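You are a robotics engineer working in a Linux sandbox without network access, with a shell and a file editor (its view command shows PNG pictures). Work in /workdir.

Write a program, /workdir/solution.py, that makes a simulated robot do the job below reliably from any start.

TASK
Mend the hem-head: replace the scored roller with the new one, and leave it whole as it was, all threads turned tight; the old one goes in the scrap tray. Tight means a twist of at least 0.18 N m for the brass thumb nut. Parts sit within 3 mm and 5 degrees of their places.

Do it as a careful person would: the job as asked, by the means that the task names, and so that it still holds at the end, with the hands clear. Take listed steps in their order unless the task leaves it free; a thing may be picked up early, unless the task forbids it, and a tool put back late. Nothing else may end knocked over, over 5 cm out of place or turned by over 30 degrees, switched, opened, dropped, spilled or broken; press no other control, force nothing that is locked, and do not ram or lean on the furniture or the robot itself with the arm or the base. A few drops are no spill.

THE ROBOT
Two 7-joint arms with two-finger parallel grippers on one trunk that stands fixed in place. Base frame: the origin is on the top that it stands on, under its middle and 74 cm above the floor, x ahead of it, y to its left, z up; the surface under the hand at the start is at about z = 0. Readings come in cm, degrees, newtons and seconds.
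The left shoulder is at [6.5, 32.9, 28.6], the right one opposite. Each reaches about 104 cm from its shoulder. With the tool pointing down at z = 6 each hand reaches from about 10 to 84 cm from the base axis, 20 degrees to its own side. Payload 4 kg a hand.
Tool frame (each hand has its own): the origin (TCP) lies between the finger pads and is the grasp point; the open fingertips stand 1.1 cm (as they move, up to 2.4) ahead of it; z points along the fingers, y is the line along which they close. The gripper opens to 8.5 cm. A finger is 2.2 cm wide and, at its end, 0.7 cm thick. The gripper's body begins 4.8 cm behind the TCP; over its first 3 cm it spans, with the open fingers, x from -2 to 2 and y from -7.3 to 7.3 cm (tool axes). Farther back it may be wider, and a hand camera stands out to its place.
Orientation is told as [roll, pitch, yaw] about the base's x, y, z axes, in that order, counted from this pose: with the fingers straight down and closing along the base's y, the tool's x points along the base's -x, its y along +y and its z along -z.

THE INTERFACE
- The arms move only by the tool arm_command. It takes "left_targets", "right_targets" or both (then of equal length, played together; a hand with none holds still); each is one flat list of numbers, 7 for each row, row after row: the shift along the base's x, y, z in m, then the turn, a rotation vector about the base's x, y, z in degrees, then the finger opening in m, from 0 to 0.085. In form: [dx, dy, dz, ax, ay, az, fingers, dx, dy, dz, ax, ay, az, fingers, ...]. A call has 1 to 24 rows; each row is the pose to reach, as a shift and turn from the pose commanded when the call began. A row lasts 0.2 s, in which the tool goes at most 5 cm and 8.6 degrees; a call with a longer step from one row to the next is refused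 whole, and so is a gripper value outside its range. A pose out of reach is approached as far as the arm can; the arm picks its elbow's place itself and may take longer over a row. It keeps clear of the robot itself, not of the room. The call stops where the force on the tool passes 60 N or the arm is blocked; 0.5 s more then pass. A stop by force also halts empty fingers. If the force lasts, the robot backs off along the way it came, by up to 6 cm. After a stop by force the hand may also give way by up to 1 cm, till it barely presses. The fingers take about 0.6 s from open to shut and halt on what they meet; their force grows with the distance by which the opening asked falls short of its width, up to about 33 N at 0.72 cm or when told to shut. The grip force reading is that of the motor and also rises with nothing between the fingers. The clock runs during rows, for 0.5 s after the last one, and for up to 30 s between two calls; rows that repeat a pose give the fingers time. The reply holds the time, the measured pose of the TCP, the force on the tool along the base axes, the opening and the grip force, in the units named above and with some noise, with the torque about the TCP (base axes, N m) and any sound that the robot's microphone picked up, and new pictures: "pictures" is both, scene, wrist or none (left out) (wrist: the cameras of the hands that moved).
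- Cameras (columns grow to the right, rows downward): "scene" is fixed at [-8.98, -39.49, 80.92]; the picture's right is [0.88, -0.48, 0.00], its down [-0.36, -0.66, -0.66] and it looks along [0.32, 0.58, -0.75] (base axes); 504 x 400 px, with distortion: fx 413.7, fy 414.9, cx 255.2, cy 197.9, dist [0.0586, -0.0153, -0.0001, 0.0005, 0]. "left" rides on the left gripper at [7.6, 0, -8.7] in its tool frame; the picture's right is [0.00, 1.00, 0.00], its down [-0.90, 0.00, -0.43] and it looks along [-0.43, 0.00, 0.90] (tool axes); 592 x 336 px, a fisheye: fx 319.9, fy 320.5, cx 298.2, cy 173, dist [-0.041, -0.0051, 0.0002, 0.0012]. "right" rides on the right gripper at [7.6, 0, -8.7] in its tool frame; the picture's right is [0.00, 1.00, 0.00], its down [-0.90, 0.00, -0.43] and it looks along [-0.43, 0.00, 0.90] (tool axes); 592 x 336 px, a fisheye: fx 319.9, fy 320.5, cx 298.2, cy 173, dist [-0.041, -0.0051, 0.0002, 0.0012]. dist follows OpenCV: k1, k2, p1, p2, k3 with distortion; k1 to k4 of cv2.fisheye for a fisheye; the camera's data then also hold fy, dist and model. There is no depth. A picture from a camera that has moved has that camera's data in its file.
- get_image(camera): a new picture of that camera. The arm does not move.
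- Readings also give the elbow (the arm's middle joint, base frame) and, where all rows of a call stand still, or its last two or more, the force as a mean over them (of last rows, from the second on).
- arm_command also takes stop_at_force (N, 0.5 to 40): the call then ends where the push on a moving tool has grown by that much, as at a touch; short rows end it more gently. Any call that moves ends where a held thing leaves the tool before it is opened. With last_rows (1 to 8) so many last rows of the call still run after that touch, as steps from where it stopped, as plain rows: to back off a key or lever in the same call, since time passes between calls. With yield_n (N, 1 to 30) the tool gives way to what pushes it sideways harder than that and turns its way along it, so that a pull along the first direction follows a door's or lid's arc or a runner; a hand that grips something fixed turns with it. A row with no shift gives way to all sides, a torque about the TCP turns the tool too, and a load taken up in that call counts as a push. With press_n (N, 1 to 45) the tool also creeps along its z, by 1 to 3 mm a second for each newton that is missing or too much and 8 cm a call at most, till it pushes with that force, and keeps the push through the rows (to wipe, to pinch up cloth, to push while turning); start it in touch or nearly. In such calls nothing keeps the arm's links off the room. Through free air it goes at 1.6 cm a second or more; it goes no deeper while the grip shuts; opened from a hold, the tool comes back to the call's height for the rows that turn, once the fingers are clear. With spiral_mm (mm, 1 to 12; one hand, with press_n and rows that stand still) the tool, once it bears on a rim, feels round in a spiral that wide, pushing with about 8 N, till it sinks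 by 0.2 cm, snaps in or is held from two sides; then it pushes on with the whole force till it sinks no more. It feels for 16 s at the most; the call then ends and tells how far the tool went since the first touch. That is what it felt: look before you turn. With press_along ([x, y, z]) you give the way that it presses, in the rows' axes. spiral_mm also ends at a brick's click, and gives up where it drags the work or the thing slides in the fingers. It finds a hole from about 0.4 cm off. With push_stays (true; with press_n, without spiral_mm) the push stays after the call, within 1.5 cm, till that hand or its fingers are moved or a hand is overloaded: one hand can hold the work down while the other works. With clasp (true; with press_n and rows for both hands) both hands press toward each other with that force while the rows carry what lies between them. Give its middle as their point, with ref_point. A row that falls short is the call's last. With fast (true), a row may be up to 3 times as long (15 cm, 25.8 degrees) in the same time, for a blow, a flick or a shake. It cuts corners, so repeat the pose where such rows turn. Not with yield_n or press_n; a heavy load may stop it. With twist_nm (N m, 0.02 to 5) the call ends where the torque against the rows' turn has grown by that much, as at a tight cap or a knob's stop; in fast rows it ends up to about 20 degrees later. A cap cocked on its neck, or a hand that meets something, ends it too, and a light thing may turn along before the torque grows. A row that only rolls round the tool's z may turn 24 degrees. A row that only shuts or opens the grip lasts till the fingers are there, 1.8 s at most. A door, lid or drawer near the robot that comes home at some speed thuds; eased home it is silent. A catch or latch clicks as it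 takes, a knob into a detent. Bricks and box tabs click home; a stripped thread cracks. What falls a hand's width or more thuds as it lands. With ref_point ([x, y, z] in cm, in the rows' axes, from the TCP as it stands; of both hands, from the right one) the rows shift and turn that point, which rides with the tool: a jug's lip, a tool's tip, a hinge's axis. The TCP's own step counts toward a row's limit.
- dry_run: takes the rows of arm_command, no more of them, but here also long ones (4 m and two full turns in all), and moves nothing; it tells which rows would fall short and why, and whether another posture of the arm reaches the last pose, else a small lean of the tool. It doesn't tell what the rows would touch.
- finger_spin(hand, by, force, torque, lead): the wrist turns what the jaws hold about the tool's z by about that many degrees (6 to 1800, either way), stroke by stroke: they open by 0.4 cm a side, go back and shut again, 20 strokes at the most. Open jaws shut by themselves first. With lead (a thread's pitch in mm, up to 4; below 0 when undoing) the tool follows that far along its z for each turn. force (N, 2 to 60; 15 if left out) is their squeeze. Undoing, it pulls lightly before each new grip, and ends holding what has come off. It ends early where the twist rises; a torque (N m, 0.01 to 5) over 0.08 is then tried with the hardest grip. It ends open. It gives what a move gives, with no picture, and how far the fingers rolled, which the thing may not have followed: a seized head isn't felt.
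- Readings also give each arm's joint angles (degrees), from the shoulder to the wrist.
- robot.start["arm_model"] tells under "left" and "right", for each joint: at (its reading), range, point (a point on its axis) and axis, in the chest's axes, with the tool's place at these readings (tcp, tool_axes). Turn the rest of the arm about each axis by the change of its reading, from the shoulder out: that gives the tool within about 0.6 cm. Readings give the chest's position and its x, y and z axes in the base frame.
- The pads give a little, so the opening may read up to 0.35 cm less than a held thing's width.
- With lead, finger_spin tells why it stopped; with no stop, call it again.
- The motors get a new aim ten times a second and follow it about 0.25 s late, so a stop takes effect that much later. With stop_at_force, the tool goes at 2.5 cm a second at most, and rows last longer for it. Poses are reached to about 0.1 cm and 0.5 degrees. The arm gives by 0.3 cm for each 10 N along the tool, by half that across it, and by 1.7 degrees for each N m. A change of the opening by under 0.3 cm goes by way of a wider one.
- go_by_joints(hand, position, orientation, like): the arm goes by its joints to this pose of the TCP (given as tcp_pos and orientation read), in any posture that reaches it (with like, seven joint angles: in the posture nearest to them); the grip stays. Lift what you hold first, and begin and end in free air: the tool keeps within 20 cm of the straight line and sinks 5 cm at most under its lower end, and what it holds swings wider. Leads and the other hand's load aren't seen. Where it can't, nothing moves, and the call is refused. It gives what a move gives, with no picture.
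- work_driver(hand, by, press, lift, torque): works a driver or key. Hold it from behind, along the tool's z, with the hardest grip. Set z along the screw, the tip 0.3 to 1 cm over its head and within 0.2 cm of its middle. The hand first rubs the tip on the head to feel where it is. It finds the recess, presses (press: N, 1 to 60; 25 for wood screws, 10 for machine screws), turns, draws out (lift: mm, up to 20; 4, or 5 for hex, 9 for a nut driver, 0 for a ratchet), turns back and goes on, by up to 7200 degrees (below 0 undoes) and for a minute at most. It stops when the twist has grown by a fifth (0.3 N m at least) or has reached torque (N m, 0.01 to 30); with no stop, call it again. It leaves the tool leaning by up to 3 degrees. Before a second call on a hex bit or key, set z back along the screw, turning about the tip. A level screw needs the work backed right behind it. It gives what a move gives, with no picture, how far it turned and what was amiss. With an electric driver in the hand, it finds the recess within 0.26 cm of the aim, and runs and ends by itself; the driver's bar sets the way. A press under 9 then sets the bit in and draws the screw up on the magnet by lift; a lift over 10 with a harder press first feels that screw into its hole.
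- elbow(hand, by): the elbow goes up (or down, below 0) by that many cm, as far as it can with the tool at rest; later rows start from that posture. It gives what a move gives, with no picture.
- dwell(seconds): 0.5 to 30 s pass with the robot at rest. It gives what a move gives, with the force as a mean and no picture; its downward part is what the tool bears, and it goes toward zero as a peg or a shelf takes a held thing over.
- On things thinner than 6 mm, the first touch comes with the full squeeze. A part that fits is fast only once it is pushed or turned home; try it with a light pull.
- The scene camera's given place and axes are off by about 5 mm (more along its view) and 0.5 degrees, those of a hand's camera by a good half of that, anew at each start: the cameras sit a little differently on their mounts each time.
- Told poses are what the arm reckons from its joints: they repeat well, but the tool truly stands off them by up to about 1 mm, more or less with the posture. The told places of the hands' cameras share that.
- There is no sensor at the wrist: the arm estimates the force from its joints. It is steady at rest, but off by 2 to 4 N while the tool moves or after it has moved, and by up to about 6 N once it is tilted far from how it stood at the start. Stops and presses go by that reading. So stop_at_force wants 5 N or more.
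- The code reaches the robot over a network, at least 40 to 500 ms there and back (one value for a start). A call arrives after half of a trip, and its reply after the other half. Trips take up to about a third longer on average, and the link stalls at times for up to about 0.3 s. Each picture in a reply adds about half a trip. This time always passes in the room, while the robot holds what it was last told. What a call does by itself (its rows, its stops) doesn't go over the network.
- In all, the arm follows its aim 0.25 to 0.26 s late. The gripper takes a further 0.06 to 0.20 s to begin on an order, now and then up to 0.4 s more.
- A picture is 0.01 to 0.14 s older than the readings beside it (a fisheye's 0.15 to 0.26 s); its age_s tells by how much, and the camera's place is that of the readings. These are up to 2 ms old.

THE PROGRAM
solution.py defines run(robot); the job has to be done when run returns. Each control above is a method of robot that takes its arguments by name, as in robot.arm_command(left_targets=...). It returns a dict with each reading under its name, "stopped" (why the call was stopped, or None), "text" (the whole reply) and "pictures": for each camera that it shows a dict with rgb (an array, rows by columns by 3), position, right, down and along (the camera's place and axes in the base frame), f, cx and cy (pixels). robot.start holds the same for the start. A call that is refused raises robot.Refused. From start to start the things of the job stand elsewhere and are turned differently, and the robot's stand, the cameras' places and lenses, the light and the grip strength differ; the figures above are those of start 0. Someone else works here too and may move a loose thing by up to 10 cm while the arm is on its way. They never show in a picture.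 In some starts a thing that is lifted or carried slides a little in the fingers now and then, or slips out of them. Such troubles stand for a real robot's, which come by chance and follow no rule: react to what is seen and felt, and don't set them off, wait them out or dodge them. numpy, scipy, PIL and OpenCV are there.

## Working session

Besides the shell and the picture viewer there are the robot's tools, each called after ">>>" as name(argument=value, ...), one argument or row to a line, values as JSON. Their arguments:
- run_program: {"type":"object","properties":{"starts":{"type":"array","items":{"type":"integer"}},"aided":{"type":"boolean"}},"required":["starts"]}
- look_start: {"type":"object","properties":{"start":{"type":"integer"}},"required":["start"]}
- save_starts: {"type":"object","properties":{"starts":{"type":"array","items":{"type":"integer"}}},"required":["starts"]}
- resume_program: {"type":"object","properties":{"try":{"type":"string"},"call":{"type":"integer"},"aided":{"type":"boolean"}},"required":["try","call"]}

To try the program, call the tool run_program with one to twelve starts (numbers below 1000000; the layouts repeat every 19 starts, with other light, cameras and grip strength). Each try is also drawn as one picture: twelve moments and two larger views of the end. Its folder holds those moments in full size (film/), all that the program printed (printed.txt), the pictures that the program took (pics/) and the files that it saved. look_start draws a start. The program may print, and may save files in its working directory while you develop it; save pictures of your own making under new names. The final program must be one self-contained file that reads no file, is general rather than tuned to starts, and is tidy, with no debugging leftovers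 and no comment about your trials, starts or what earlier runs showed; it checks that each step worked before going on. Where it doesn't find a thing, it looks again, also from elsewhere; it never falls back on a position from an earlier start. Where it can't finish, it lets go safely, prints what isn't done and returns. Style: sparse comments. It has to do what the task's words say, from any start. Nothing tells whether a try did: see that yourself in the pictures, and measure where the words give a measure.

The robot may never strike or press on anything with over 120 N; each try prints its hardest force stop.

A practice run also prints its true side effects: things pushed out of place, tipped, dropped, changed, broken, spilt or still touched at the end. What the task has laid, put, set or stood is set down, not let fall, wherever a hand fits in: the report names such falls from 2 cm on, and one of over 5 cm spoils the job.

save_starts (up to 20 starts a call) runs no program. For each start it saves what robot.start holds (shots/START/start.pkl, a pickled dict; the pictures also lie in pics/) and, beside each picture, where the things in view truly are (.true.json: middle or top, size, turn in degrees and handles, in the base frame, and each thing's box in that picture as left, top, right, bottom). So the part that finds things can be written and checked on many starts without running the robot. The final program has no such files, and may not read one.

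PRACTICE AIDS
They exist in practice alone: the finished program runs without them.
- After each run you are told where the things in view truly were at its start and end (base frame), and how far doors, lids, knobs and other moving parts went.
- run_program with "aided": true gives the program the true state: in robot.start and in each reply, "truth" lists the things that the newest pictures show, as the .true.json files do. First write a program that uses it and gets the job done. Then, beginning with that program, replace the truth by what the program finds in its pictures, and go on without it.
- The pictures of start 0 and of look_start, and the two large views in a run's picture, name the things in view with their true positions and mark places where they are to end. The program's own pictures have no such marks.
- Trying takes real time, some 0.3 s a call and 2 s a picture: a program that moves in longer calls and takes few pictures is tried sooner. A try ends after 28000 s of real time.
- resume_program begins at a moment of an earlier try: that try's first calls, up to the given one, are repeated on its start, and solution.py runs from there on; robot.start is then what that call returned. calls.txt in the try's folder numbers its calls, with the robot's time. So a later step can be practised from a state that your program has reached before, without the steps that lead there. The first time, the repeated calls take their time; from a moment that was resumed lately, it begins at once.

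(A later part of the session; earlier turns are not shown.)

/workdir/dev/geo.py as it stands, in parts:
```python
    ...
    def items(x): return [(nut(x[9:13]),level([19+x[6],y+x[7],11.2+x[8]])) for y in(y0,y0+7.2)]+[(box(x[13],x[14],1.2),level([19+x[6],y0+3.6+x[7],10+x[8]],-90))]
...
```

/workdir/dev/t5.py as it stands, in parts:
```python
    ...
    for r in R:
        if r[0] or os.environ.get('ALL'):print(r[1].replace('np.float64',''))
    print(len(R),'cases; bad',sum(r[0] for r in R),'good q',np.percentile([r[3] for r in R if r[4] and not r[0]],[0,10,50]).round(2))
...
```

```bash
cd /workdir && cat src/d_bench.py
```

```text
# ---------------------------------------------------------------- the bench

class Bench:
    """What is known of the table: its colour, its bare areas, the head and the loose parts."""
    LOW, HIGH, CELL = np.array([-8.0, -50.0]), np.array([66.0, 64.0]), 0.5
    # In the head's frame, whose x runs from the shaft to the post: from, to, half width, top.
    HEAD = ((-6.5, 31.5, 6.5, PLATE_TOP), (-2.5, 18, 2.2, 4.6), (10.5, 18, 2.0, 9.5),
            (17, 28, 4.5, 11.0), (27.5, 31, 5.5, 12.5))

    def __init__(self, parts):
        self.parts, self.tray = parts, parts[0]
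        self.cells = plane(self.LOW, self.HIGH, self.CELL, 0)
        self.bare = np.zeros(self.cells.shape[:2], bool)
        self.walls = np.pad(self.bare[1:, 1:], ((0, 1), (1, 0)), constant_values=True)
        self.leaflet = np.zeros(self.bare.shape)
        self.table_tint = np.zeros(2)
        self.head = None

    def lookup(self, grid, points):
        index = np.round((np.asarray(points)[..., :2] - self.LOW) / self.CELL).astype(int)
        index = np.clip(index, 0, np.array(grid.shape) - 1)
        return grid[index[..., 0], index[..., 1]]

    def distance(self, mask):
        return ndimage.distance_transform_edt(~mask) * self.CELL

    def margin(self, mask):
        """The signed distance from these cells and from the walls."""
        return self.distance(mask | self.walls) - self.distance(~(mask | self.walls))

    def learn_tint(self, views):
        points = plane((12, -40), (40, 5), 1, 0)
        tints = np.concatenate([view.tint(points)[view.shows(points)] for view in views])
        self.table_tint = np.median(tints, axis=0)
        for _ in range(3):
            self.table_tint = np.median(tints[is_colour(tints - self.table_tint, TABLE)], axis=0)

    def has_colour(self, tint, colour):
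        return is_colour(tint - self.table_tint, colour) & ~is_colour(tint - self.table_tint, GREEN)

    def mask(self, view, colour):
        coloured = self.has_colour(np.log(view.image) @ OPPONENT[:, 1:], colour)
        return ndimage.binary_fill_holes(coloured | (view.image[..., 1] > GLARE))

    def share(self, views, points, colour):
        """For each point, the share of the views showing it in which it has this colour, and whether any does."""
        hits = shown = 0
        for view in views:
            seen = view.shows(points)
            hits = hits + (seen & self.has_colour(view.tint(points), colour))
            shown = shown + seen
        return hits / np.maximum(shown, 1), shown > 0

    def near_parts(self):
        return np.any([footprint(part, part.pose, self.cells, 2) for part in self.parts if part.pose], axis=0)

    def observe(self, views, near=0, span=np.inf):
        share, seen = self.share(views, self.cells, TABLE)
        seen &= (length((self.cells - near)[..., :2]) < span) & ~(self.bare & self.near_parts())
        self.bare[seen] = share[seen] > 0.3
        self.bare = ndimage.median_filter(self.bare, 3)

    def covered(self, views):
        """The large areas beyond the head that are unseen or not bare in some of these views."""
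        covered = (self.share(views, self.cells, TABLE)[0] < 0.9) & (self.cells[..., 0] > self.head.place[0] + 7.5)
        if self.tray.pose:
            covered &= ~footprint(self.tray, self.tray.pose, self.cells, 2)
        covered = ndimage.binary_fill_holes(covered)
        return covered & (self.distance(self.distance(~covered) > 4.5) < 9)

    def map_leaflet(self, views):
        """What covers the table from all sides counts as a board that leans away from the robot."""
        always = np.all([self.distance(self.covered([view])) < 6 for view in views], axis=0)
        covered = self.covered(views) & always.any(axis=0)
        depth = self.CELL * ndimage.maximum_filter1d(np.cumsum(covered, axis=0), 21, axis=1)
        self.leaflet = np.minimum(2.9 * depth, 27) * covered

    def fixed_heights(self):
        local = self.head.inverse()(self.cells)
        heights = np.zeros(self.bare.shape)
        for start, end, half, top in self.HEAD:
            heights[(local[..., 0] > start) & (local[..., 0] < end) & (np.abs(local[..., 1]) < half)] = top
        return heights

    def housing(self):
        """The corners of the head's far end, whose yellow marks look like brass."""
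        return self.head([corner for *ends, half, top in self.HEAD[-2:]
                          for corner in product(ends, (-half, half), (PLATE_TOP, top))])

    def floor(self, place):
        """The height of the surface on which a loose part would lie here."""
        if self.tray.pose and footprint(self.tray, self.tray.pose, place, -1):
            return TRAY_FLOOR
        return self.lookup(self.fixed_heights(), place)

    def stands(self, part):
        """Whether a part stands upright on the table, the plate or the tray's floor."""
        floor = self.floor(part.pose.place)
        return part.pose.tilt < 1 and floor <= PLATE_TOP and abs(part.pose.place[2] - floor) < 0.05

    def heights(self, without=None):
        """A map of how high things reach."""
        heights = self.fixed_heights()
        unknown = ~self.bare & ~self.near_parts() & (self.distance(heights > 0) > 1)
        layers = [heights, 3.0 * unknown, self.leaflet]
        for part in self.parts:
            if part.pose and part is not without:
                covered = footprint(part, part.pose, self.cells)
                if part is self.tray:
                    covered &= ~footprint(part, part.pose, self.cells, -0.7)
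                layers.append(covered * part.pose(part.edges[:, 0])[:, 2].max())
        posts = [(self.head((x, 0, 0)), 1.0, STUD_TOP) for x in (0, STUD_GAP)] + [(ORIGIN, 5.5, 14)]
        layers += [top * (length((self.cells - place)[..., :2]) < radius) for place, radius, top in posts]
        return np.max(layers, axis=0)

    def clearances(self, states, opening, without=None):
        """For each state, how far the fingertips and the rest of the hand stay sideways from anything as high."""
        heights, hand = self.heights(without), hand_points(opening)
        points = np.array([hand_pose(state)(hand) for state in states])
        tiers = np.array([0.05, PLATE_TOP + 0.05, 2.2, 3.2, 4.7, 6, 7.5, 9, 11.1, 13.2, 16, 20])
        tier = np.maximum(np.searchsorted(tiers, points[..., 2]) - 1, 0)
        gaps = np.zeros(tier.shape)
        for k in np.unique(tier):
            gaps[tier == k] = self.lookup(self.margin(heights > tiers[k]), points[tier == k])
        return gaps[:, hand[:, 2] < 5].min(axis=1), gaps[:, hand[:, 2] >= 5].min(axis=1)

    def ranked(self, start, options, part):
        """Those states of (cost, state) pairs that have room for the hand, the roomiest and easiest first."""
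        costs, states = map(np.array, zip(*options))
        fingers, body = self.clearances(states, part.span + PLAY, part)
        room = np.interp(np.minimum(fingers, body), [-3, -0.5, 0.5, 1, 2.5], [-14, -8, -1, 1, 2.5])
        twisted = np.interp(np.abs(states[:, 5] - EASY_YAW), [0, 80, 100, 130], [0, 0.55, 2, 2.3])
        strained = np.array([strain(start, state) for state in states]) / 12
        order = np.argsort(costs + twisted + strained - room - 30 * np.minimum(body, 0))
        return [states[k] for k in order if body[k] > -2]

    def way_out(self, part):
        """The direction that leads a part farthest from the things round it."""
        room = self.margin(self.heights(part) > part.lowest(part.pose) + 0.5)
        ways = np.array([turn(0, 0, yaw)[0] for yaw in range(0, 360, 15)])
        gaps = self.lookup(room, part.pose(part.edges[:, 0]) + DRAG * ways[:, None])
        return ways[np.argmax(gaps.min(axis=1) + gaps.mean(axis=1) / 2)]

    def route(self, start, goal, points, without=None):
        """States from start to goal that keep the given points of the hand just above whatever is below them."""
        heights = ndimage.maximum_filter(self.heights(without), 7)
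        count = int(max(length((goal - start)[:2]) / 3, length((goal - start)[3:]) / 8)) + 2
        states = np.linspace(start, goal, count)
        ceilings = []
        for state in states:
            state[0] -= max(hand_pose(state)(points)[:, 0].max() - self.HIGH[0] + 3, 0)
            offsets = hand_pose(state)(points) - state[2] * UP
            wrist = wrist_offset(state) - state[2] * UP
            low, high = np.sqrt(np.maximum(np.square([FOLDED, STRETCHED]) - length(wrist[:2]) ** 2, 0)) - wrist[2]
            clear = np.max(np.maximum(self.lookup(heights, offsets), 2.4) + 1.5 - offsets[:, 2])
            state[2] = max(min(start[2], goal[2]), clear, low * (length(wrist[:2]) < FOLDED))
            ceilings.append(high)
        ramp = 3.0 * np.abs(np.subtract.outer(np.arange(count), np.arange(count)))
        states[:, 2] = np.minimum(np.max(ndimage.maximum_filter1d(states[:, 2], 3) - ramp, axis=1), ceilings)
        return [*states, goal]

    def room_for(self, part):
        """A map of how much room is to spare round a part that is laid down."""
        heights = self.heights(part)
        reach = length((self.cells - SHOULDER)[..., :2])
        return np.min([self.distance(~self.bare | (heights > 0)) - part.length / 2 - 3,
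                       self.distance(heights > 5) - 10, reach - 25, 62 - reach,
                       self.cells[..., 0] - 12, 52 - self.cells[..., 0], self.cells[..., 1] + 40], axis=0)

    def free_spots(self, part, tipped):
        """Pairs of a cost and a place to lay a part down: the handiest one, or roomy ones for a tipped hand."""
        room = self.room_for(part)
        if room.max() < -2.5:
            raise Setback(f"there is no room to lay the {part.name} down")
        if tipped:
            room, cells = room[::6, ::6], self.cells[::6, ::6]
            return [(-min(room[i, j], 6) / 3, cells[i, j]) for i, j in np.argwhere(room >= min(room.max() - 1, 1))]
        cost = length(self.cells - self.head.place) - 5 * np.minimum(room, 1.5) - 1000 * np.minimum(room, 0)
        return [(0, self.cells[np.unravel_index(cost.argmin(), cost.shape)])]

    def find_head(self, views, bridge, model):
        """The bridge under two brass nuts; the shaft is at the end away from the red spring."""
        points = plane(self.LOW, self.HIGH, 0.25, bridge.seat + bridge.height)
        found = []
        for _, guess in patches(*self.share(views, points, BLUE), points, bridge, 4):
            for shift in np.arange(-3, 3.1, 0.25):
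                for yaw in np.r_[-10:11:5, 170:191:5]:
                    head = level(at_height(guess((shift, 0, 0)), 0), guess.yaw + yaw) * level((-STUD_GAP / 2, 0, 0))
                    nuts = [self.share(views, head(ring(1.1, 13, (0, 1), (0, 1), x=x)[:, 0]), BRASS)[0].mean()
                            for x in (0, STUD_GAP)]
                    spring = self.share(views, head(plane((13, -1), (17, 1), 0.25, 8)), RED)[0].mean()
                    if min(nuts) > 0.3 and spring > 0.1:
                        found.append((sum(nuts) + spring, head))
        if not found:
            return None
        return fit(views, model, max(found, key=first)[1], (1, 1, 0, 0, 0, 10))[1]

    def find(self, views, part, near=None):
        """The best match of a loose part, lying flat, as (support, pose)."""
        low, high = (self.LOW, self.HIGH) if near is None else (near - 16, near + 16)
        points = plane(low, high, 0.2, part.height * 0.8)
        others = [p for p in self.parts if p.pose and p not in (part, self.tray) and not p.on_head]
        found = [(0.0, None)]
        unmoved = [(1, level(part.pose.place, part.pose.yaw))] if part.pose and near is not None else []
        for score, guess in unmoved + patches(*self.share(views, points, part.colour), points, part, 6):
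            if part is not self.tray and any(length((p.pose.place - guess.place)[:2]) < 1.5 for p in others):
                continue
            guess.place[2] = 0 if part is self.tray else self.floor(guess.place)
            if guess.place[2] <= PLATE_TOP and self.lookup(self.leaflet, guess.place) < 15:
                quality, pose = fit(views, part.edges, guess, (1, 1, 0, 0, 0, 0 if part.round else 10), (9, 6, 4, 2, 2))
                found.append((quality * min(1, score / 0.4), pose))
        return max(found, key=first)

    def tell_apart(self, part, width):
        """If what was taken for this part has the width of another loose one nearby, notes that it lies here."""
        place = part.pose(part.middle)
        others = [(length(p.pose.place - place), p) for p in self.parts
                  if p.pose and p.round and not p.on_head and abs(p.width - width) < 0.25]
        distance, other = min(others, key=first, default=(np.inf, None))
        if distance < 12:
            other.pose = level(at_height(place, self.floor(place)))

    def vacant(self, part, place):
        """Whether this place is in reach and no other known thing is there."""
        others = [p for p in self.parts[1:] if p.pose and p is not part]
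        if any(p.on_head and footprint(p, p.pose, place) and 0 < place[2] - p.seat < p.height for p in others):
            return False
        apart = length([*(p.pose(p.middle) for p in others), self.head(WASHER)] - place).min() > 1.2
        reachable = place[0] > 0 and length(COLUMNS - place[:2]).min() > 6.5 and length((place - SHOULDER)[:2]) < 78
        printed = self.lookup(ndimage.minimum_filter(self.leaflet, 11), place) > 15
        return (apart or not part.round) and reachable and not printed

    def blobs(self, views, part, low, high, top):
        """Level poses in the middle of the likeliest patches of the part's colour, at any height up to `top`."""
        heights = ndimage.maximum_filter(self.heights(part), 9)
        found, seen = [], []
        for z in np.arange(1, top, 1.0):
            points = plane(low, high, 0.25, z)
            found += patches(*self.share(views, points, part.colour), points, part, 8)
        for _, guess in sorted(found, key=first, reverse=True):
            if guess.place[2] < self.lookup(heights, guess.place) + 4:
                if all(length((guess.place - place) / [1, 1, 3]) > 1.5 for place in seen):
                    seen.append(guess.place)
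                    if self.vacant(part, guess.place):
                        yield guess

    def guesses(self, views, part, near, span, hint):
        """Rough poses of a fallen part, each with its freedom and with how much it is favoured."""
        if hint:
            yield hint, (0.3, 0.3, 0.3, 5, 5, 5), 1.0
        for z in np.arange(part.seat, STUD_TOP, 1.0):
            yield level(at_height(part.home.place, z), part.home.yaw), (0.1, 0.1, 0.5, 0, 0, 0), 1.2
        for blob in islice(self.blobs(views, part, near - span, near + span, STUD_TOP + 2), 3):
            for axes in part.attitudes(part.rests):
                pose = part.about(blob.place, blob.axes @ axes)
                pose.place[2] += min(self.floor(blob.place), PLATE_TOP) - part.lowest(pose)
                yield pose, (1, 1, 0, 0, 0, 20), 1.15
            for axes in part.attitudes((0, 30, 70, 110, 150, 180) if part.sided else (0, 30, 70)):
                yield part.about(blob.place, blob.axes @ axes), (1, 1, 1, 20, 20, 20), 1.0

    def find_fallen(self, views, part, near, span, hint=None):
        """The best match of a part that may lie any way up and on anything, as (quality, pose)."""
        for view, other in product(views, self.parts[1:]):
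            if other is not part and other.pose and not other.on_head:
                view.hide(other.pose(other.edges[:, 0]))
        masks = [self.mask(view, part.colour) for view in views]
        props = ndimage.maximum_filter(self.heights(part), int(part.length / self.CELL) + 5)
        found = [(0.0, 0.0, part.home)]
        for guess, freedom, favour in self.guesses(views, part, near, span, hint):
            pose = fit(views, part.edges, guess, freedom, (9, 6, 4, 2, 2))[1]
            if self.vacant(part, pose(part.middle)) and part.lowest(pose) > -0.4:
                afloat = favour == 1 and self.lookup(props, pose(part.middle)) <= max(part.lowest(pose) - 0.5, 0)
                edges = np.array([support([view], part.edges, pose) for view in views]) * (0.7 if afloat else 1)
                areas = np.array([view.overlap(mask, pose(part.edges[:, 0])) for view, mask in zip(views, masks)])
                quality = lenient_mean(edges * np.minimum(2 * areas, 1))
                found.append((favour * lenient_mean(edges * areas ** 2), quality, pose))
        return max(found, key=first)[1:]
```

```bash
cd /workdir && cat src/f_job.py | head -330
```

```text
# ---------------------------------------------------------------- the job

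class Job:
    def __init__(self, robot):
        self.arm = Arm(robot)
        self.parts = make_parts()
        self.tray, self.scored, self.new, self.spacer, self.bevel, self.bridge, *self.nuts = self.parts
        self.bench = Bench(self.parts)
        self.mount = np.zeros(6)
        self.lost = self.inspected = None
        self.misses = []                # states of the hand that have just failed
        self.snag = None                # the pose of a part on which the fingers have just failed
        self.held = self.grasp = None   # the part in the fingers and its pose in the hand's frame

    # looking

    def look(self):
        picture = self.arm.picture()
        return View(picture, self.mount, [self.arm.pose(solid) for solid in gripper_solids(self.arm.width)])

    def look_past(self):
        """A view of the bench, without the head's housing and what the hand holds."""
        view = self.look()
        view.hide(self.bench.housing())
        if self.held:
            view.hide((self.arm.pose * self.grasp)(self.held.edges[:, 0]))
        return view

    def look_round(self, stands):
        """Views from these places and yaws, or from as near to them as the arm gets."""
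        views = []
        for place, yaw in stands:
            inward = at_height(REST - place, 0)
            for shift in (0, 4, 8):
                with suppress(Setback):
                    self.go_over(reaching(place + shift * inward / max(length(inward), 1), yaw))
                    views.append(self.look_past())
                    break
        return views

    def survey(self):
        bench = self.bench
        model = np.concatenate([part.edges + np.outer([1, 0, 0, 0], [part.station, 0, part.seat])
                                for part in (self.bridge, *self.nuts)])
        views = []
        for x, y, yaw in OUTLOOKS:
            above = raised(self.arm.state, max(HIGH - self.arm.state[2], 0))
            self.arm.follow([above, reaching(np.array([x, y, HIGH]), yaw)], WIDE)
            views.append(self.look())
            if len(views) >= 5:
                bench.learn_tint(views)
                bench.head = next(filter(None, (bench.find_head([v], self.bridge, model) for v in views[::-1])), None)
                if bench.head:
                    break
        else:
            raise Setback("the hem-head was not found")

        close = []
        for z, yaw in ((22, -180), (17, -235), (17, -185), (17, -82), (17, -135)):
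            self.arm.follow([reaching(bench.head((STUD_GAP / 2, 0, z)), yaw)])
            if not close:
                self.arm.ease_elbow()
            close.append(self.look())
        quality, head, mount = calibrate(close, model, bench.head)
        if quality < 0.4:
            raise Setback("the hem-head was not seen clearly")
        bench.head, self.mount = head, mount
        for view in views:
            view.camera = view.told.nudged(mount)
        for part in self.parts[1:]:
            part.pose = part.home = head * level((part.station, 0, part.seat))
        self.new.pose, self.new.home = None, self.scored.home
        bench.observe(views)
        self.spot(self.tray, views)
        bench.map_leaflet(views)
        self.spot(self.new, views)
        for part in (self.tray, self.new):
            if not part.pose:
                self.search(part)

    def spot(self, part, views, near=None):
        quality, pose = self.bench.find(views, part, near)
        if quality > 0.4:
            part.seen_at(pose)
        return quality > 0.4

    def inspect(self, part, place):
        """Looks for a thing from three sides of this place, then closer. Returns whether it was found."""
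        bench, pose = self.bench, None
        for z, span, needed in ((20, 18, 0.35), (12, 4, 0.45)):
            z = max(z, bench.lookup(ndimage.maximum_filter(bench.heights(part), 29), place) + 4)
            yaws = sorted((-75, -160, -245), reverse=bool(self.arm.state[5] > -160))
            views = self.look_round([(at_height(place, z), yaw) for yaw in yaws])
            if len(views) < 2:
                return False
            if part is self.tray:
                return self.spot(part, views, place)
            quality, pose = bench.find_fallen(views, part, place, span, pose)
            place = pose(part.middle)
            if quality < needed:
                return False
        part.seen_at(pose)
        self.inspected = part
        return True

    def search(self, part):
        """Looks round the place where a thing was last seen, then over the whole table."""
        bench, self.lost = self.bench, part
        self.arm.untangle()
        if not (part.pose and self.inspect(part, part.pose(part.middle))):
            views = self.look_round([(np.array([x, y, HIGH]), yaw) for x, y, yaw in OUTLOOKS]) or [self.look_past()]
            quality, flat = max((bench.find([view], part) for view in views), key=first)
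            guesses = [flat] if quality > 0.5 and (part is self.tray or bench.vacant(part, flat.place)) else []
            guesses += islice(bench.blobs(views, part, bench.LOW, bench.HIGH, 4), 4)
            if not any(self.inspect(part, guess.place) for guess in guesses):
                raise Setback(f"the {part.name} was not found")
        self.lost = None

    def confirm(self, part):
        """Refines the pose of a part. Returns whether it lies as it is thought to."""
        sway = 3 * (abs(wrap(part.pose.tilt, 180)) > CROOKED)
        freedom = (0.3, 0.3, 0, sway, sway, sway if part.round else 2)
        quality, pose = fit([self.look()], part.edges, part.pose, freedom)
        if quality < (0.35 if part is self.inspected else 0.5):
            return False
        part.pose = pose
        return True

    def regard(self):
        """Measures how the held part sits in the fingers. Returns whether it sits level."""
        view, part, expected = self.look(), self.held, self.arm.pose * self.grasp
        if self.arm.width < part.width - 0.5:
            raise Setback(f"the {part.name} left the fingers")
        freedom = (0.3, 0.1, 0.2, 0.3, 5, 0 if part.round else 0.5)
        quality, pose = fit([view], part.edges, expected, freedom, axes=self.arm.pose.axes)
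        if quality < 0.6:
            for x, z, pitch in product((-0.6, 0, 0.6), (0, -0.5), (-30, -15, 0, 15, 30)):
                guess = expected.nudged((x, 0, z, 0, pitch, 0))
                other = fit([view], part.edges, guess, freedom, (10, 6, 4, 2, 2), self.arm.pose.axes)
                quality, pose = max((quality, pose), other, key=first)
        if quality > 0.4:
            self.grasp = self.arm.pose.inverse() * pose
        return quality > 0.4 and self.grasp.tilt < CROOKED

    # moving

    def outline(self, opening=None):
        """Points of the hand, as it is and at this opening, and of the load or the gap between its fingers."""
        inner = self.grasp(self.held.edges[::3, 0]) if self.held else hand_points(0)
        return np.concatenate([hand_points(self.arm.width), hand_points(opening or self.arm.width), inner])

    def route(self, goal, opening=None):
        return self.bench.route(self.arm.state, goal, self.outline(opening), self.held)

    def travel(self, goal, opening=None):
        self.arm.follow(self.route(goal, opening), opening)
        self.arm.ease_elbow()

    def go_over(self, state):
        """Goes to this state, or as near to it as the things round it allow."""
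        opening = None if self.held else WIDE
        goal = self.route(state, opening)[-2]
        goal[2] = max(goal[2], state[2])
        if not self.arm.reaches(self.route(goal, opening)):
            raise Setback("a pose is out of reach")
        self.travel(goal, opening)

    def choose(self, options, part):
        options = [(cost + 4 * sum(length((state - miss) / SLACK) < 11 for miss in self.misses), state)
                   for cost, state in options]
        for state in self.bench.ranked(self.arm.state, options, part)[:60]:
            if self.arm.reaches(self.route(state)):
                return state
        self.go_over(reaching(at_height(REST, 2 * HOVER), EASY_YAW))
        raise Setback(f"the place for the {part.name} is out of reach")

    def miss(self, state, why, lost=None, snag=None):
        """Ends a step that failed at this state of the hand; `lost` has to be looked for again."""
        self.lost, self.snag = lost, snag
        self.misses.append(state)
        raise Setback(why)

    def head_yaw(self, part):
        """The hand's yaw for work on the head, with the camera clear of the post."""
        return EASY_YAW if part.round else EASY_YAW + wrap(part.home.yaw - EASY_YAW, 180)

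    def grasp_state(self, part):
        if part.on_head:
            return reaching(part.pose((part.grip + fingertip(part.width)) * UP), self.head_yaw(part))
        return self.choose(part.grasps(), part)

    def holding_at(self, place, yaw):
        """The state that has the held part stand level with its foot at this place."""
        return hand_state(level(place, yaw) * self.grasp.inverse())

    def setting_down(self, spot, yaw):
        """The state that has the held part touch down at this spot, as upright as the hand can get it."""
        middle, (bank, tip) = self.held.middle, self.held.levelling(self.grasp)
        state = reaching(spot + middle, yaw, tip, self.grasp(middle), bank)
        return raised(state, spot[2] - hand_pose(state)(self.outline())[:, 2].min())

    def hover(self, part):
        """Looks at a loose part from above, and from all round if it has moved."""
        expected = part.pose.place
        self.travel(backed(self.grasp_state(part), HOVER), min(part.width + 2 * PLAY, WIDE))
        view = self.look()
        if self.spot(part, [view], expected) and length(part.pose.place - expected) < 1:
            self.bench.observe([view], part.pose.place, 9)
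        else:
            self.misses.clear()
            self.search(part)

    def lower(self, z, beyond=0.6):
        """Lowers the hand until it is stopped, expected at this height. Returns how far above it that was."""
        arm = self.arm
        for _ in range(4):
            before = arm.state[2]
            if not (before > z + 0.8 and arm.feel(z + 0.5, 0.4)) and not arm.feel(z - beyond, 0.15):
                break
            if arm.state[2] < z + 0.2 or arm.state[2] > before - 0.15:
                break
        return arm.pose.place[2] - z

    def seize(self, part):
        """Closes the fingers on a part, wherever it is."""
        if part is not self.inspected and self.bench.stands(part):
            self.hover(part)
        snag, self.snag = self.snag, None
        if snag and length(snag.place - part.pose.place) < 3 and part.lowest(part.pose) < PLATE_TOP + 0.3:
            self.drag(part)
        state = self.grasp_state(part)
        cramped = not part.on_head and self.bench.clearances([state], part.span + PLAY, part)[0][0] < 0
        opening = part.span + (PLAY / 2 if cramped else PLAY)
        self.travel(backed(state, part.height + 1 + part.width / 2 * (part.pose.tilt > CROOKED)), opening)
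        if self.arm.approach(state, 0.45, 8) and self.arm.approach(state, 0.2, 8):
            self.miss(state, f"the fingers do not get round the {part.name}", snag=part.pose)
        untouched = part.pose is part.home
        if not (self.confirm(part) or part is self.inspected and self.misses):
            self.miss(state, f"the {part.name} is not where it should be", lost=part)
        if untouched:
            part.home.place, part.home.axes = part.pose.place, part.pose.axes
        self.arm.grip(0)
        self.inspected = None
        if abs(self.arm.width - part.span) > 0.25:
            self.bench.tell_apart(part, self.arm.width)
            self.miss(state, f"the fingers did not close on the {part.name}", lost=part, snag=part.pose)
        self.misses.clear()

    def drag(self, part):
        """Draws a part that lies badly out into the open, with the tips of the shut fingers."""
        arm, middle = self.arm, part.pose(part.middle)
        top = at_height(middle, 2 * middle[2] - part.lowest(part.pose) + fingertip(0))
        self.travel(raised(self.choose([(0, reaching(top, yaw)) for yaw in YAWS], part), 1))
        arm.grip(0)
        if arm.feel(middle[2] + fingertip(0), 0.2):
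            self.lost = part
            goal = reaching(arm.state[:3] + DRAG * self.bench.way_out(part), arm.state[5])
            arm.play(between(arm.state, goal, 0.3), press_n=6)
        arm.follow([raised(arm.state, 3)])
        self.search(part)

    def take(self, part):
        if self.held is part:
            return
        self.seize(part)
        if part.threaded and part.on_head:
            self.unscrew(part)
        seen = self.arm.pose.inverse() * part.pose
        axes = turn(0, part.slant(seen), 0) @ turn(90 * part.on_edge, 0, 0)
        self.held, self.grasp = part, part.about(seen(part.middle) * [1, 0, 1], axes)
        if part.on_head:
            self.lift_off()
            if part.threaded:
                self.arm.roll(EASY_YAW, 0, self.arm.state)

    def lift_off(self):
        free = STUD_TOP + 0.5 - self.grasp.place[2]
        if self.arm.feel(free, 0.45, 10) and self.arm.feel(free, 0.2, 14):
            raise Setback(f"the {self.held.name} does not come off")

    def release(self, z):
        """Lets go of the part, which rests at this height, and sees how it lies."""
        part, pose = self.held, self.arm.pose * self.grasp
        tumbles = pose.tilt > 25
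        part.pose = pose if tumbles else level(at_height(pose(part.middle), z), pose.yaw)
        self.held, self.lost = None, part if tumbles else None
        self.misses.clear()
        self.arm.grip(self.arm.width + PLAY)
        self.arm.follow([backed(self.arm.state, part.width + 1 if tumbles else part.height + 1)])
        if tumbles or not self.confirm(part):
            self.search(part)

    # threads

    def stroke(self, nut, way, **options):
        """Takes a new grip on a nut and turns it, counterclockwise for way 1. Returns whether it was stopped."""
        arm, rise = self.arm, way * PITCH * STROKE / 360
        arm.roll(EASY_YAW - way * STROKE / 2, nut.width + 0.9, self.grasp_state(nut))
        nut.pose = nut.home * level(np.clip(nut.pose.place[2] + rise - nut.seat, 0, THREAD) * UP)
        return arm.roll(EASY_YAW + way * STROKE / 2, 0, self.grasp_state(nut), **options)

    def unscrew(self, nut):
        for _ in range(STROKES):
            self.stroke(nut, 1)
            if nut.pose.place[2] > nut.seat + THREAD - 0.01 and self.arm.tug():
                return
        raise Setback(f"the {nut.name} does not come off its thread")

    def start_thread(self, nut):
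        for _ in range(6):
            self.stroke(nut, -1, press_n=4, twist_nm=0.3)
            if not self.arm.tug():
                return
            nut.pose = nut.home * level(THREAD * UP)
        raise Setback(f"the {nut.name} does not catch its thread")

    def twist(self, nut, torque):
        self.arm.roll(EASY_YAW, nut.width + PLAY, self.grasp_state(nut))
        return self.arm.twist(torque)

    def seated(self, nut):
        view = self.look()
        guesses = [nut.home * level(z * UP) for z in np.linspace(0, THREAD, 4)]
        nut.pose = max((fit([view], nut.edges, guess, (0.03, 0.03, 0.3, 0, 0, 0)) for guess in guesses), key=first)[1]
        return nut.pose.place[2] < nut.seat + 0.2

    def fasten(self, nut):
        self.seize(nut)
        self.start_thread(nut)
        for _ in range(STROKES):
```

```bash
cd /workdir && python3 -c "
import cv2,numpy as np
ims=[cv2.imread(f'runs/047_start204/pics/{n:03d}_right.png') for n in (6,10,14,17,21,25,29,32,36,40)]
for i,n in zip(ims,(6,10,14,17,21,25,29,32,36,40)): cv2.putText(i,str(n),(10,20),0,.7,(0,255,255),2)
ims+= [ims[0]*0]*2
cv2.imwrite('m0.png',np.vstack([np.hstack(ims[i:i+3]) for i in range(0,12,3)]))
"
```

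```text
(no output)
```

View /workdir/m0.png

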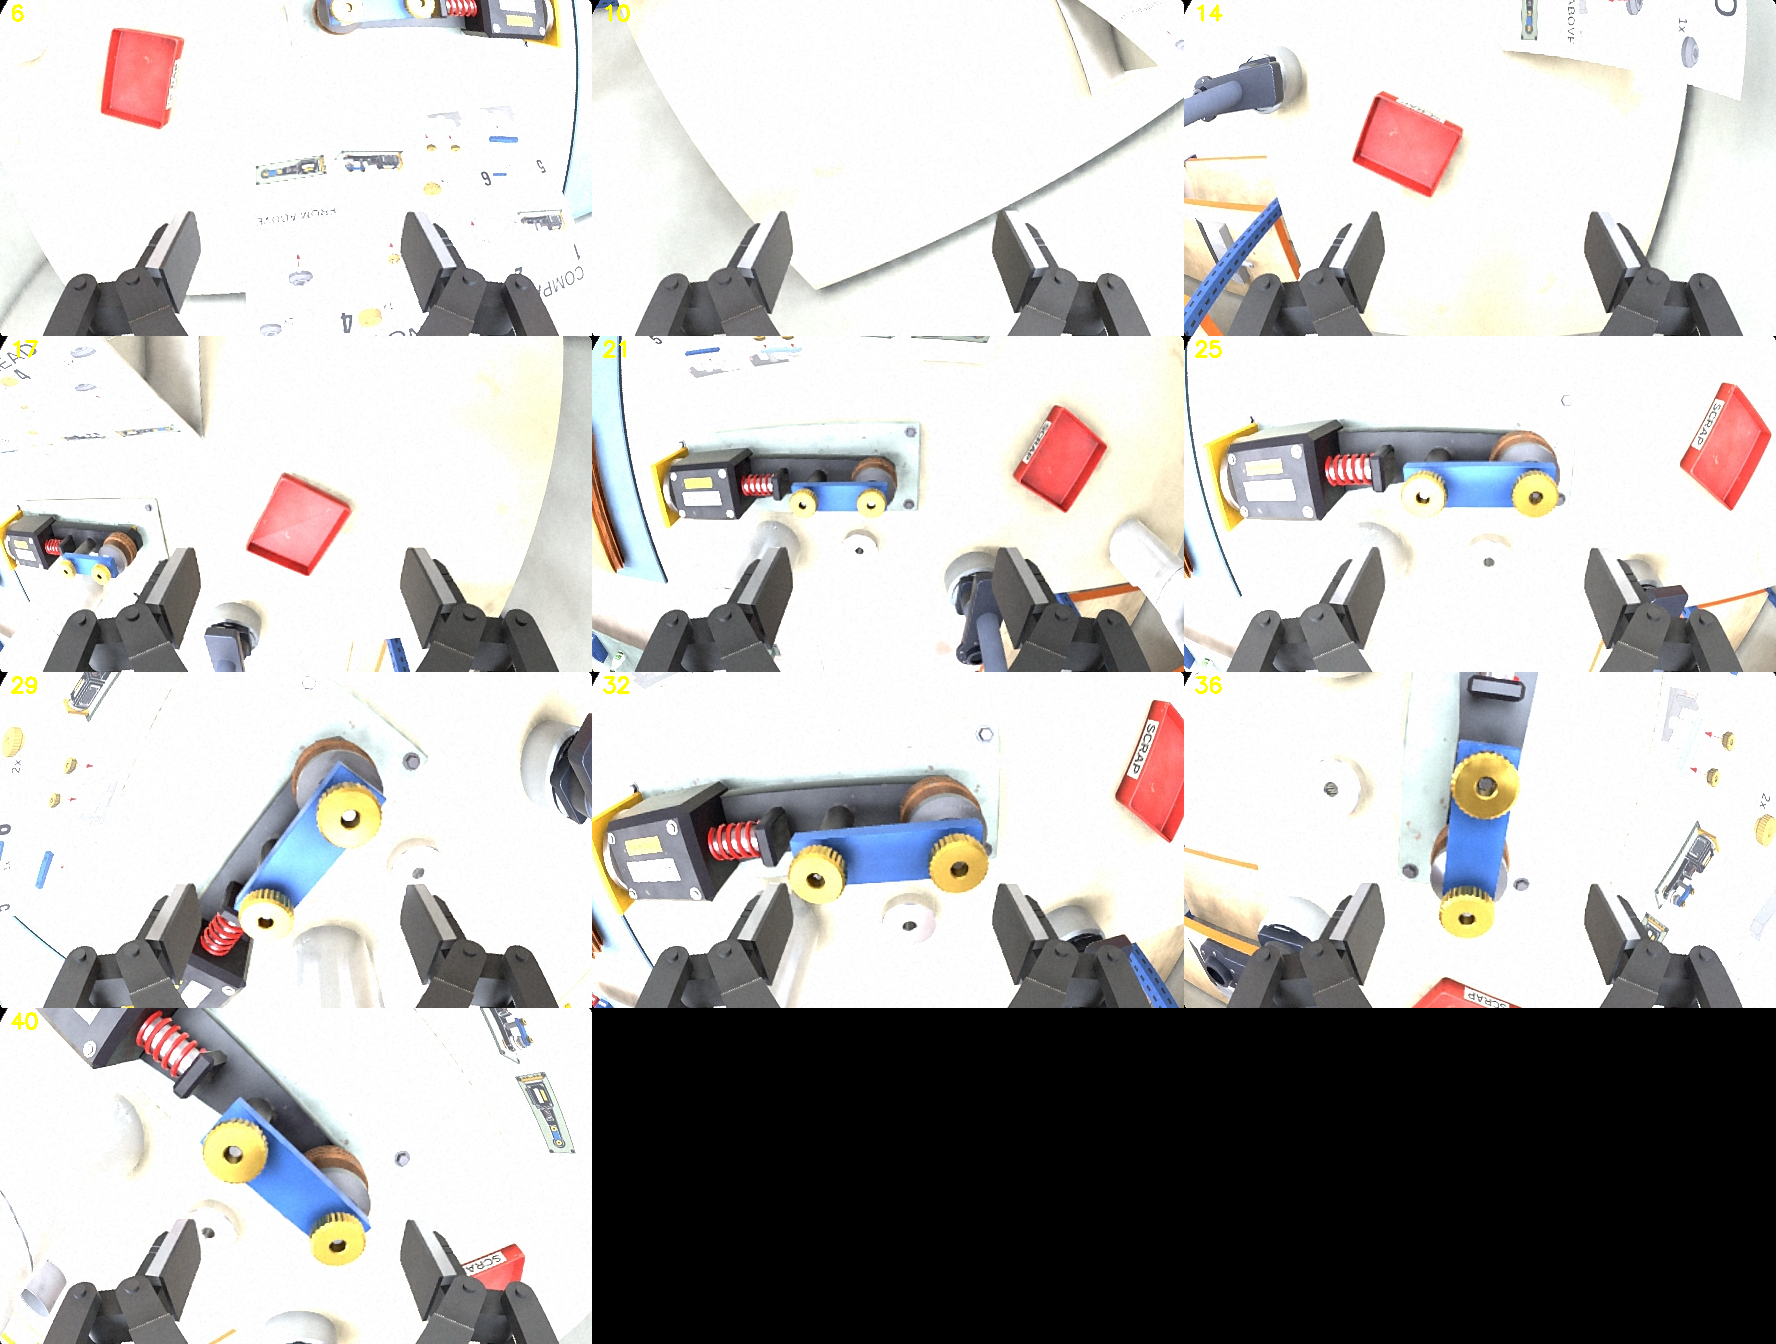

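```bash
cd /workdir && ls shots | tr '\n' ' ' && python3 -c "
import cv2,numpy as np,glob
ims=[cv2.imread(f'runs/047_start204/pics/000_{n}.png') for n in ('scene','left','right')]
ims=[cv2.copyMakeBorder(i,0,400-i.shape[0],0,0,0) for i in ims]
cv2.imwrite('m0.png',np.hstack(ims))
seen={}
for f in sorted(glob.glob('runs/*/pics/000_right.png'))+sorted(glob.glob('shots/*/pics/*right.png')):
    s=f.split('/')[1].split('start')[-1]
    if s in seen or not s.isdigit(): continue
    i=cv2.imread(f)[:200,20:-20]
    seen[s]=((i.min(2)>245).mean(),(i.max(2)>250).mean(),np.median(i))
for s,v in sorted(seen.items(),key=lambda t:-t[1][0])[:15]: print(s,np.round(v,2))
print(len(seen))
for s,v in sorted(seen.items(),key=lambda t:t[1][2])[:6]: print(s,np.round(v,2))
"
```

```text
0 1 10 11 12 13 14 15 16 17 18 2 3 4 5 6 7 8 9 204 [  0.87   0.92 255.  ]
44 [2.00e-02 2.50e-01 1.96e+02]
127 [1.00e-02 6.00e-02 1.71e+02]
101 [1.00e-02 2.00e-02 1.66e+02]
3 [1.00e-02 7.00e-02 1.76e+02]
32 [1.00e-02 1.00e-02 1.27e+02]
10 [1.00e-02 3.00e-02 1.78e+02]
205 [1.00e-02 1.00e-02 1.66e+02]
29 [1.00e-02 1.00e-02 1.33e+02]
114 [1.00e-02 1.30e-01 1.82e+02]
6 [1.0e-02 1.0e-02 1.4e+02]
1 [1.00e-02 8.00e-02 1.69e+02]
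110 [1.00e-02 1.00e-02 1.51e+02]
201 [1.00e-02 9.00e-02 1.72e+02]
38 [1.00e-02 1.00e-02 1.53e+02]
92
8 [  0.   0. 106.]
2 [  0.   0. 110.]
25 [  0.   0. 110.]
9 [  0.   0. 119.]
13 [  0.   0. 121.]
33 [  0.   0. 122.]
```

View /workdir/m0.png

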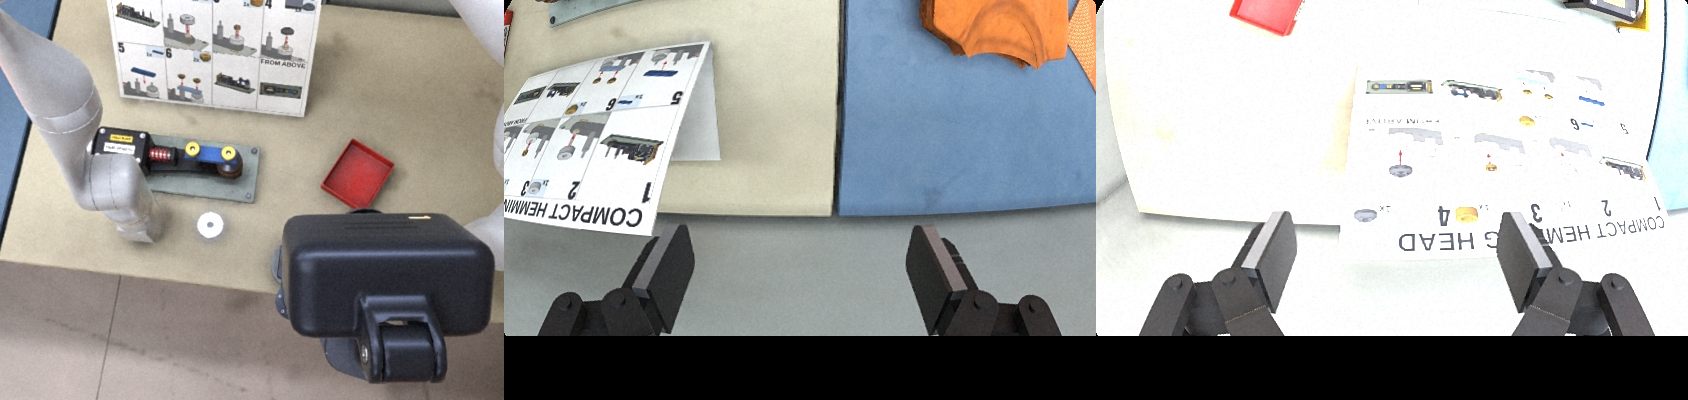

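```bash
cd /workdir && sed -n 330,520p src/f_job.py
```

```text
        for _ in range(STROKES):
            due = nut.pose.place[2] < nut.seat + 0.01
            snug = (self.stroke(nut, -1, twist_nm=SNUG) or due) and self.twist(nut, min(TWISTS))
            if snug and any(self.twist(nut, torque) for torque in TWISTS) and self.seated(nut):
                return self.arm.follow([raised(self.arm.state, nut.height + 1)])
        raise Setback(f"the {nut.name} does not get tight")

    # steps

    def lay_aside(self, part):
        bench = self.bench
        self.take(part)
        lean = np.hypot(*part.levelling(self.grasp))
        for _ in range(5):
            spots = bench.free_spots(part, self.grasp.tilt > 15)
            options = [(cost, self.setting_down(spot, yaw)) for cost, spot in spots for yaw in YAWS]
            state = self.choose([(cost + abs(length(s[3:5]) - lean) / 10, s) for cost, s in options], part)
            spot = at_height((hand_pose(state) * self.grasp)(part.middle), 0)
            self.travel(raised(state, HOVER))
            bench.observe([self.look_past()], spot, part.length / 2 + 3)
            if bench.lookup(bench.room_for(part), spot) > -1.2:
                break
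        if self.grasp.tilt < CROOKED:
            self.regard()
        state = self.setting_down(spot, state[5])
        self.travel(raised(state, 3))
        if abs(self.lower(state[2], 1.8)) > 1.4:
            self.miss(state, f"the {part.name} did not come to stand on the table")
        self.release(0)

    def take_level(self, part):
        """Takes a part, setting it down and taking it anew until it is upright and centred in the fingers."""
        for _ in range(5):
            self.take(part)
            if self.grasp.tilt < CROOKED and abs(self.grasp.place[0]) < 1.5:
                return
            self.lay_aside(part)
        raise Setback(f"the {part.name} could not be turned upright")

    def in_tray(self, part):
        inside = footprint(self.tray, self.tray.pose, part.pose(part.middle), -1.5)
        return part is not self.held and inside and part.lowest(part.pose) < 1

    def scrap(self, part):
        if self.in_tray(part):
            return
        self.take_level(part)
        tray = self.tray
        for _ in range(5):
            expected = tray.pose.place
            state = self.choose([(0, self.setting_down(tray.pose(TRAY_FLOOR * UP), yaw)) for yaw in YAWS], part)
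            self.travel(raised(state, 4.5))
            if not self.spot(tray, [self.look_past()], expected):
                self.search(tray)
            elif length(tray.pose.place - expected) < 0.6:
                break
        self.travel(raised(state, 3))
        if self.lower(state[2], 1.2) > 1.4:
            raise Setback(f"the {part.name} did not reach the floor of the tray")
        self.release(TRAY_FLOOR)
        if not self.in_tray(part):
            raise Setback(f"the {part.name} did not stay in the tray")

    def review(self, part):
        """Sees that the scrapped part still lies in the tray, and puts it back if not."""
        if part is not self.held:
            self.hover(part)
            if not self.spot(self.tray, [self.look()], self.tray.pose.place):
                self.search(self.tray)
        self.scrap(part)

    def slide_on(self, seat, yaw):
        """Lowers the held part over its stud, feeling round where it sticks. Returns whether it reached its seat."""
        self.arm.follow([self.holding_at(at_height(seat, STUD_TOP + 0.6), yaw)])
        down, allowed = self.holding_at(seat, yaw)[2], 0.25 if self.held.threaded else 0.35
        gap = self.lower(down)
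        for _ in range(2):
            if gap > allowed:
                self.arm.play([self.arm.state] * 2, press_n=6, spiral_mm=3)
                gap = self.lower(down)
        return gap <= allowed

    def refit(self, part):
        self.take_level(part)
        seat, yaw = part.home(part.threaded * THREAD * UP), self.head_yaw(part)
        self.travel(self.holding_at(at_height(seat, STUD_TOP + 1.5), yaw))
        if not (self.regard() and self.slide_on(seat, yaw)):
            self.lift_off()
            self.lay_aside(part)
            raise Setback(f"the {part.name} did not go onto its seat")
        self.grasp = self.arm.pose.inverse() * level(seat, yaw)
        self.release(seat[2])
        if not part.on_head or part.pose.place[2] > seat[2] + 0.4:
            raise Setback(f"the {part.name} did not stay on its seat")

    def secure(self, nut):
        if nut is self.held or not nut.on_head:
            self.refit(nut)
        self.fasten(nut)

    def recover(self):
        arm = self.arm
        if self.held and arm.width < self.held.span - 0.5:
            self.lost, self.held = self.held, None
            self.lost.pose = level(at_height(arm.pose.place, 0), arm.pose.yaw)
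        if not self.held:
            arm.grip(min(arm.width + PLAY, WIDE) if arm.opening < arm.width or arm.width < 1 else arm.opening)
        arm.untangle()
        if self.lost:
            self.search(self.lost)

    def attempt(self, step, *arguments):
        for count in range(1, TRIES + 1):
            try:
                if count > 1:
                    self.recover()
                return step(*arguments)
            except Setback as setback:
                if count == TRIES:
                    raise
                print(f"Trying again: {setback}.")

    def plan(self):
        """The steps of the job: what each is called, its method and that method's arguments."""
        kept = [self.spacer, self.bevel, self.bridge]
        return [("find the parts", self.survey),
                *((f"take off the {part.name}", self.lay_aside, part) for part in [*kept, *self.nuts][::-1]),
                ("scrap the scored roller", self.scrap, self.scored),
                *((f"fit the {part.name}", self.refit, part) for part in (self.new, *kept)),
                *((f"screw on the {nut.name}", self.secure, nut) for nut in self.nuts),
                ("check the scrap tray", self.review, self.scored)]

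    def retire(self):
        """Sets down what is still in the fingers and moves the hand clear."""
        self.lost = None
        if self.held:
            with suppress(Setback):
                self.lay_aside(self.held)
        if self.held:
            self.arm.feel(0, 0.4)
            self.held = None
            self.arm.grip(min(self.arm.width + PLAY, WIDE))
        if self.bench.head:
            self.travel(reaching(REST, EASY_YAW), WIDE)


def run(robot):
    job = Job(robot)
    stow_left_hand(robot)
    steps = job.plan()
    try:
        while steps:
            job.attempt(*steps[0][1:])
            steps.pop(0)
    except Exception as trouble:
        print(f"Stopped: {trouble}. Not done: {', '.join(map(first, steps))}.")
    try:
        job.attempt(job.retire)
    except Setback as setback:
        print(f"The hand is not clear: {setback}.")
```

```bash
cd /workdir && cat > dev/expo.py <<'E'
import cv2,numpy as np,glob
for cam in ('right','left','scene'):
    seen={}
    for f in sorted(glob.glob(f'runs/*/pics/000_{cam}.png'))+sorted(glob.glob(f'shots/*/pics/*{cam}.png')):
        s=f.split('/')[1].split('start')[-1]
        if s in seen or not s.isdigit(): continue
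        i=cv2.imread(f)[:200,20:-20]
        seen[s]=((i.min(2)>245).mean(),(i.max(2)>250).mean(),np.median(i))
    print(cam,len(seen),[(s,round(v[0],2),round(v[1],2),int(v[2])) for s,v in sorted(seen.items(),key=lambda t:-t[1][1])[:8]])
    print('   dark',[(s,int(v[2])) for s,v in sorted(seen.items(),key=lambda t:t[1][2])[:6]])
E
python3 dev/expo.py | sed 's/np.float64//g'; cat runs/047_start204/pics/000_right.json
```

```text
right 92 [('204', (0.87), (0.92), 255), ('11', (0.01), (0.26), 190), ('44', (0.02), (0.25), 196), ('5', (0.0), (0.16), 166), ('48', (0.01), (0.14), 174), ('114', (0.01), (0.13), 182), ('122', (0.01), (0.1), 175), ('201', (0.01), (0.09), 172)]
   dark [('8', 106), ('2', 110), ('25', 110), ('9', 119), ('13', 121), ('33', 122)]
left 92 [('42', (0.0), (0.35), 188), ('12', (0.05), (0.33), 193), ('101', (0.0), (0.31), 181), ('20', (0.0), (0.27), 181), ('202', (0.03), (0.25), 188), ('102', (0.0), (0.24), 191), ('28', (0.0), (0.23), 196), ('127', (0.0), (0.22), 180)]
   dark [('111', 119), ('31', 122), ('13', 124), ('18', 124), ('200', 124), ('32', 126)]
scene 92 [('20', (0.12), (0.25), 164), ('125', (0.0), (0.18), 138), ('42', (0.04), (0.16), 156), ('30', (0.02), (0.14), 152), ('121', (0.0), (0.13), 135), ('120', (0.04), (0.13), 161), ('1', (0.01), (0.13), 148), ('38', (0.01), (0.13), 134)]
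   dark [('8', 97), ('9', 97), ('133', 97), ('7', 99), ('111', 99), ('123', 99)]
{"position": [29.3, 6.68, 48.35], "right": [-0.0014, 1.0, -0.0013], "down": [0.9028, 0.0018, 0.4301], "along": [0.4301, -0.0006, -0.9028], "f": 319.9, "cx": 298.2, "cy": 173.0, "fy": 320.5, "dist": [-0.041, -0.0051, 0.0002, 0.0012], "model": "fisheye", "age_s": 0.176}
```

>>> save_starts(
  starts=[5000,5001,5002,5003,5004,5005,5006,5007,5008,5009,5010,5011,5012,5013,5014,5015,5016,5017,5018,5019],
)

```text
shots/5000: start.pkl, pics/000_scene.true.json, pics/000_right.true.json, pics/000_left.true.json
shots/5001: start.pkl, pics/000_scene.true.json, pics/000_right.true.json, pics/000_left.true.json
shots/5002: start.pkl, pics/000_scene.true.json, pics/000_right.true.json, pics/000_left.true.json
shots/5003: start.pkl, pics/000_scene.true.json, pics/000_right.true.json, pics/000_left.true.json
shots/5004: start.pkl, pics/000_scene.true.json, pics/000_right.true.json, pics/000_left.true.json
shots/5005: start.pkl, pics/000_scene.true.json, pics/000_right.true.json, pics/000_left.true.json
shots/5006: start.pkl, pics/000_scene.true.json, pics/000_right.true.json, pics/000_left.true.json
shots/5007: start.pkl, pics/000_scene.true.json, pics/000_right.true.json, pics/000_left.true.json
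shots/5008: start.pkl, pics/000_scene.true.json, pics/000_right.true.json, pics/000_left.true.json
shots/5009: start.pkl, pics/000_scene.true.json, pics/000_right.true.json, pics/000_left.true.json
shots/5010: start.pkl, pics/000_scene.true.json, pics/000_right.true.json, pics/000_left.true.json
shots/5011: start.pkl, pics/000_scene.true.json, pics/000_right.true.json, pics/000_left.true.json
shots/5012: start.pkl, pics/000_scene.true.json, pics/000_right.true.json, pics/000_left.true.json
shots/5013: start.pkl, pics/000_scene.true.json, pics/000_right.true.json, pics/000_left.true.json
shots/5014: start.pkl, pics/000_scene.true.json, pics/000_right.true.json, pics/000_left.true.json
shots/5015: start.pkl, pics/000_scene.true.json, pics/000_right.true.json, pics/000_left.true.json
shots/5016: start.pkl, pics/000_scene.true.json, pics/000_right.true.json, pics/000_left.true.json
shots/5017: start.pkl, pics/000_scene.true.json, pics/000_right.true.json, pics/000_left.true.json
shots/5018: start.pkl, pics/000_scene.true.json, pics/000_right.true.json, pics/000_left.true.json
shots/5019: start.pkl, pics/000_scene.true.json, pics/000_right.true.json, pics/000_left.true.json
```

```bash
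cd /workdir; python3 dev/expo.py | sed 's/np.float64//g'; python3 -c "
import cv2,numpy as np
ims=[cv2.resize(cv2.imread(f'shots/{n}/pics/000_right.png'),(355,202)) for n in range(5000,5020)]
cv2.imwrite('m0.png',np.vstack([np.hstack(ims[i:i+5]) for i in range(0,20,5)]))
"
```

```text
right 112 [('204', (0.87), (0.92), 255), ('11', (0.01), (0.26), 190), ('44', (0.02), (0.25), 196), ('5', (0.0), (0.16), 166), ('48', (0.01), (0.14), 174), ('114', (0.01), (0.13), 182), ('122', (0.01), (0.1), 175), ('201', (0.01), (0.09), 172)]
   dark [('5008', 100), ('8', 106), ('5005', 109), ('5019', 109), ('2', 110), ('25', 110)]
left 112 [('5000', (0.05), (0.41), 202), ('42', (0.0), (0.35), 188), ('12', (0.05), (0.33), 193), ('101', (0.0), (0.31), 181), ('5006', (0.0), (0.27), 176), ('20', (0.0), (0.27), 181), ('202', (0.03), (0.25), 188), ('102', (0.0), (0.24), 191)]
   dark [('5016', 117), ('111', 119), ('5011', 119), ('31', 122), ('5002', 122), ('5012', 123)]
scene 112 [('20', (0.12), (0.25), 164), ('5004', (0.01), (0.21), 150), ('5000', (0.05), (0.21), 159), ('125', (0.0), (0.18), 138), ('5007', (0.03), (0.17), 149), ('42', (0.04), (0.16), 156), ('30', (0.02), (0.14), 152), ('121', (0.0), (0.13), 135)]
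   dark [('5005', 93), ('8', 97), ('9', 97), ('133', 97), ('7', 99), ('111', 99)]
```

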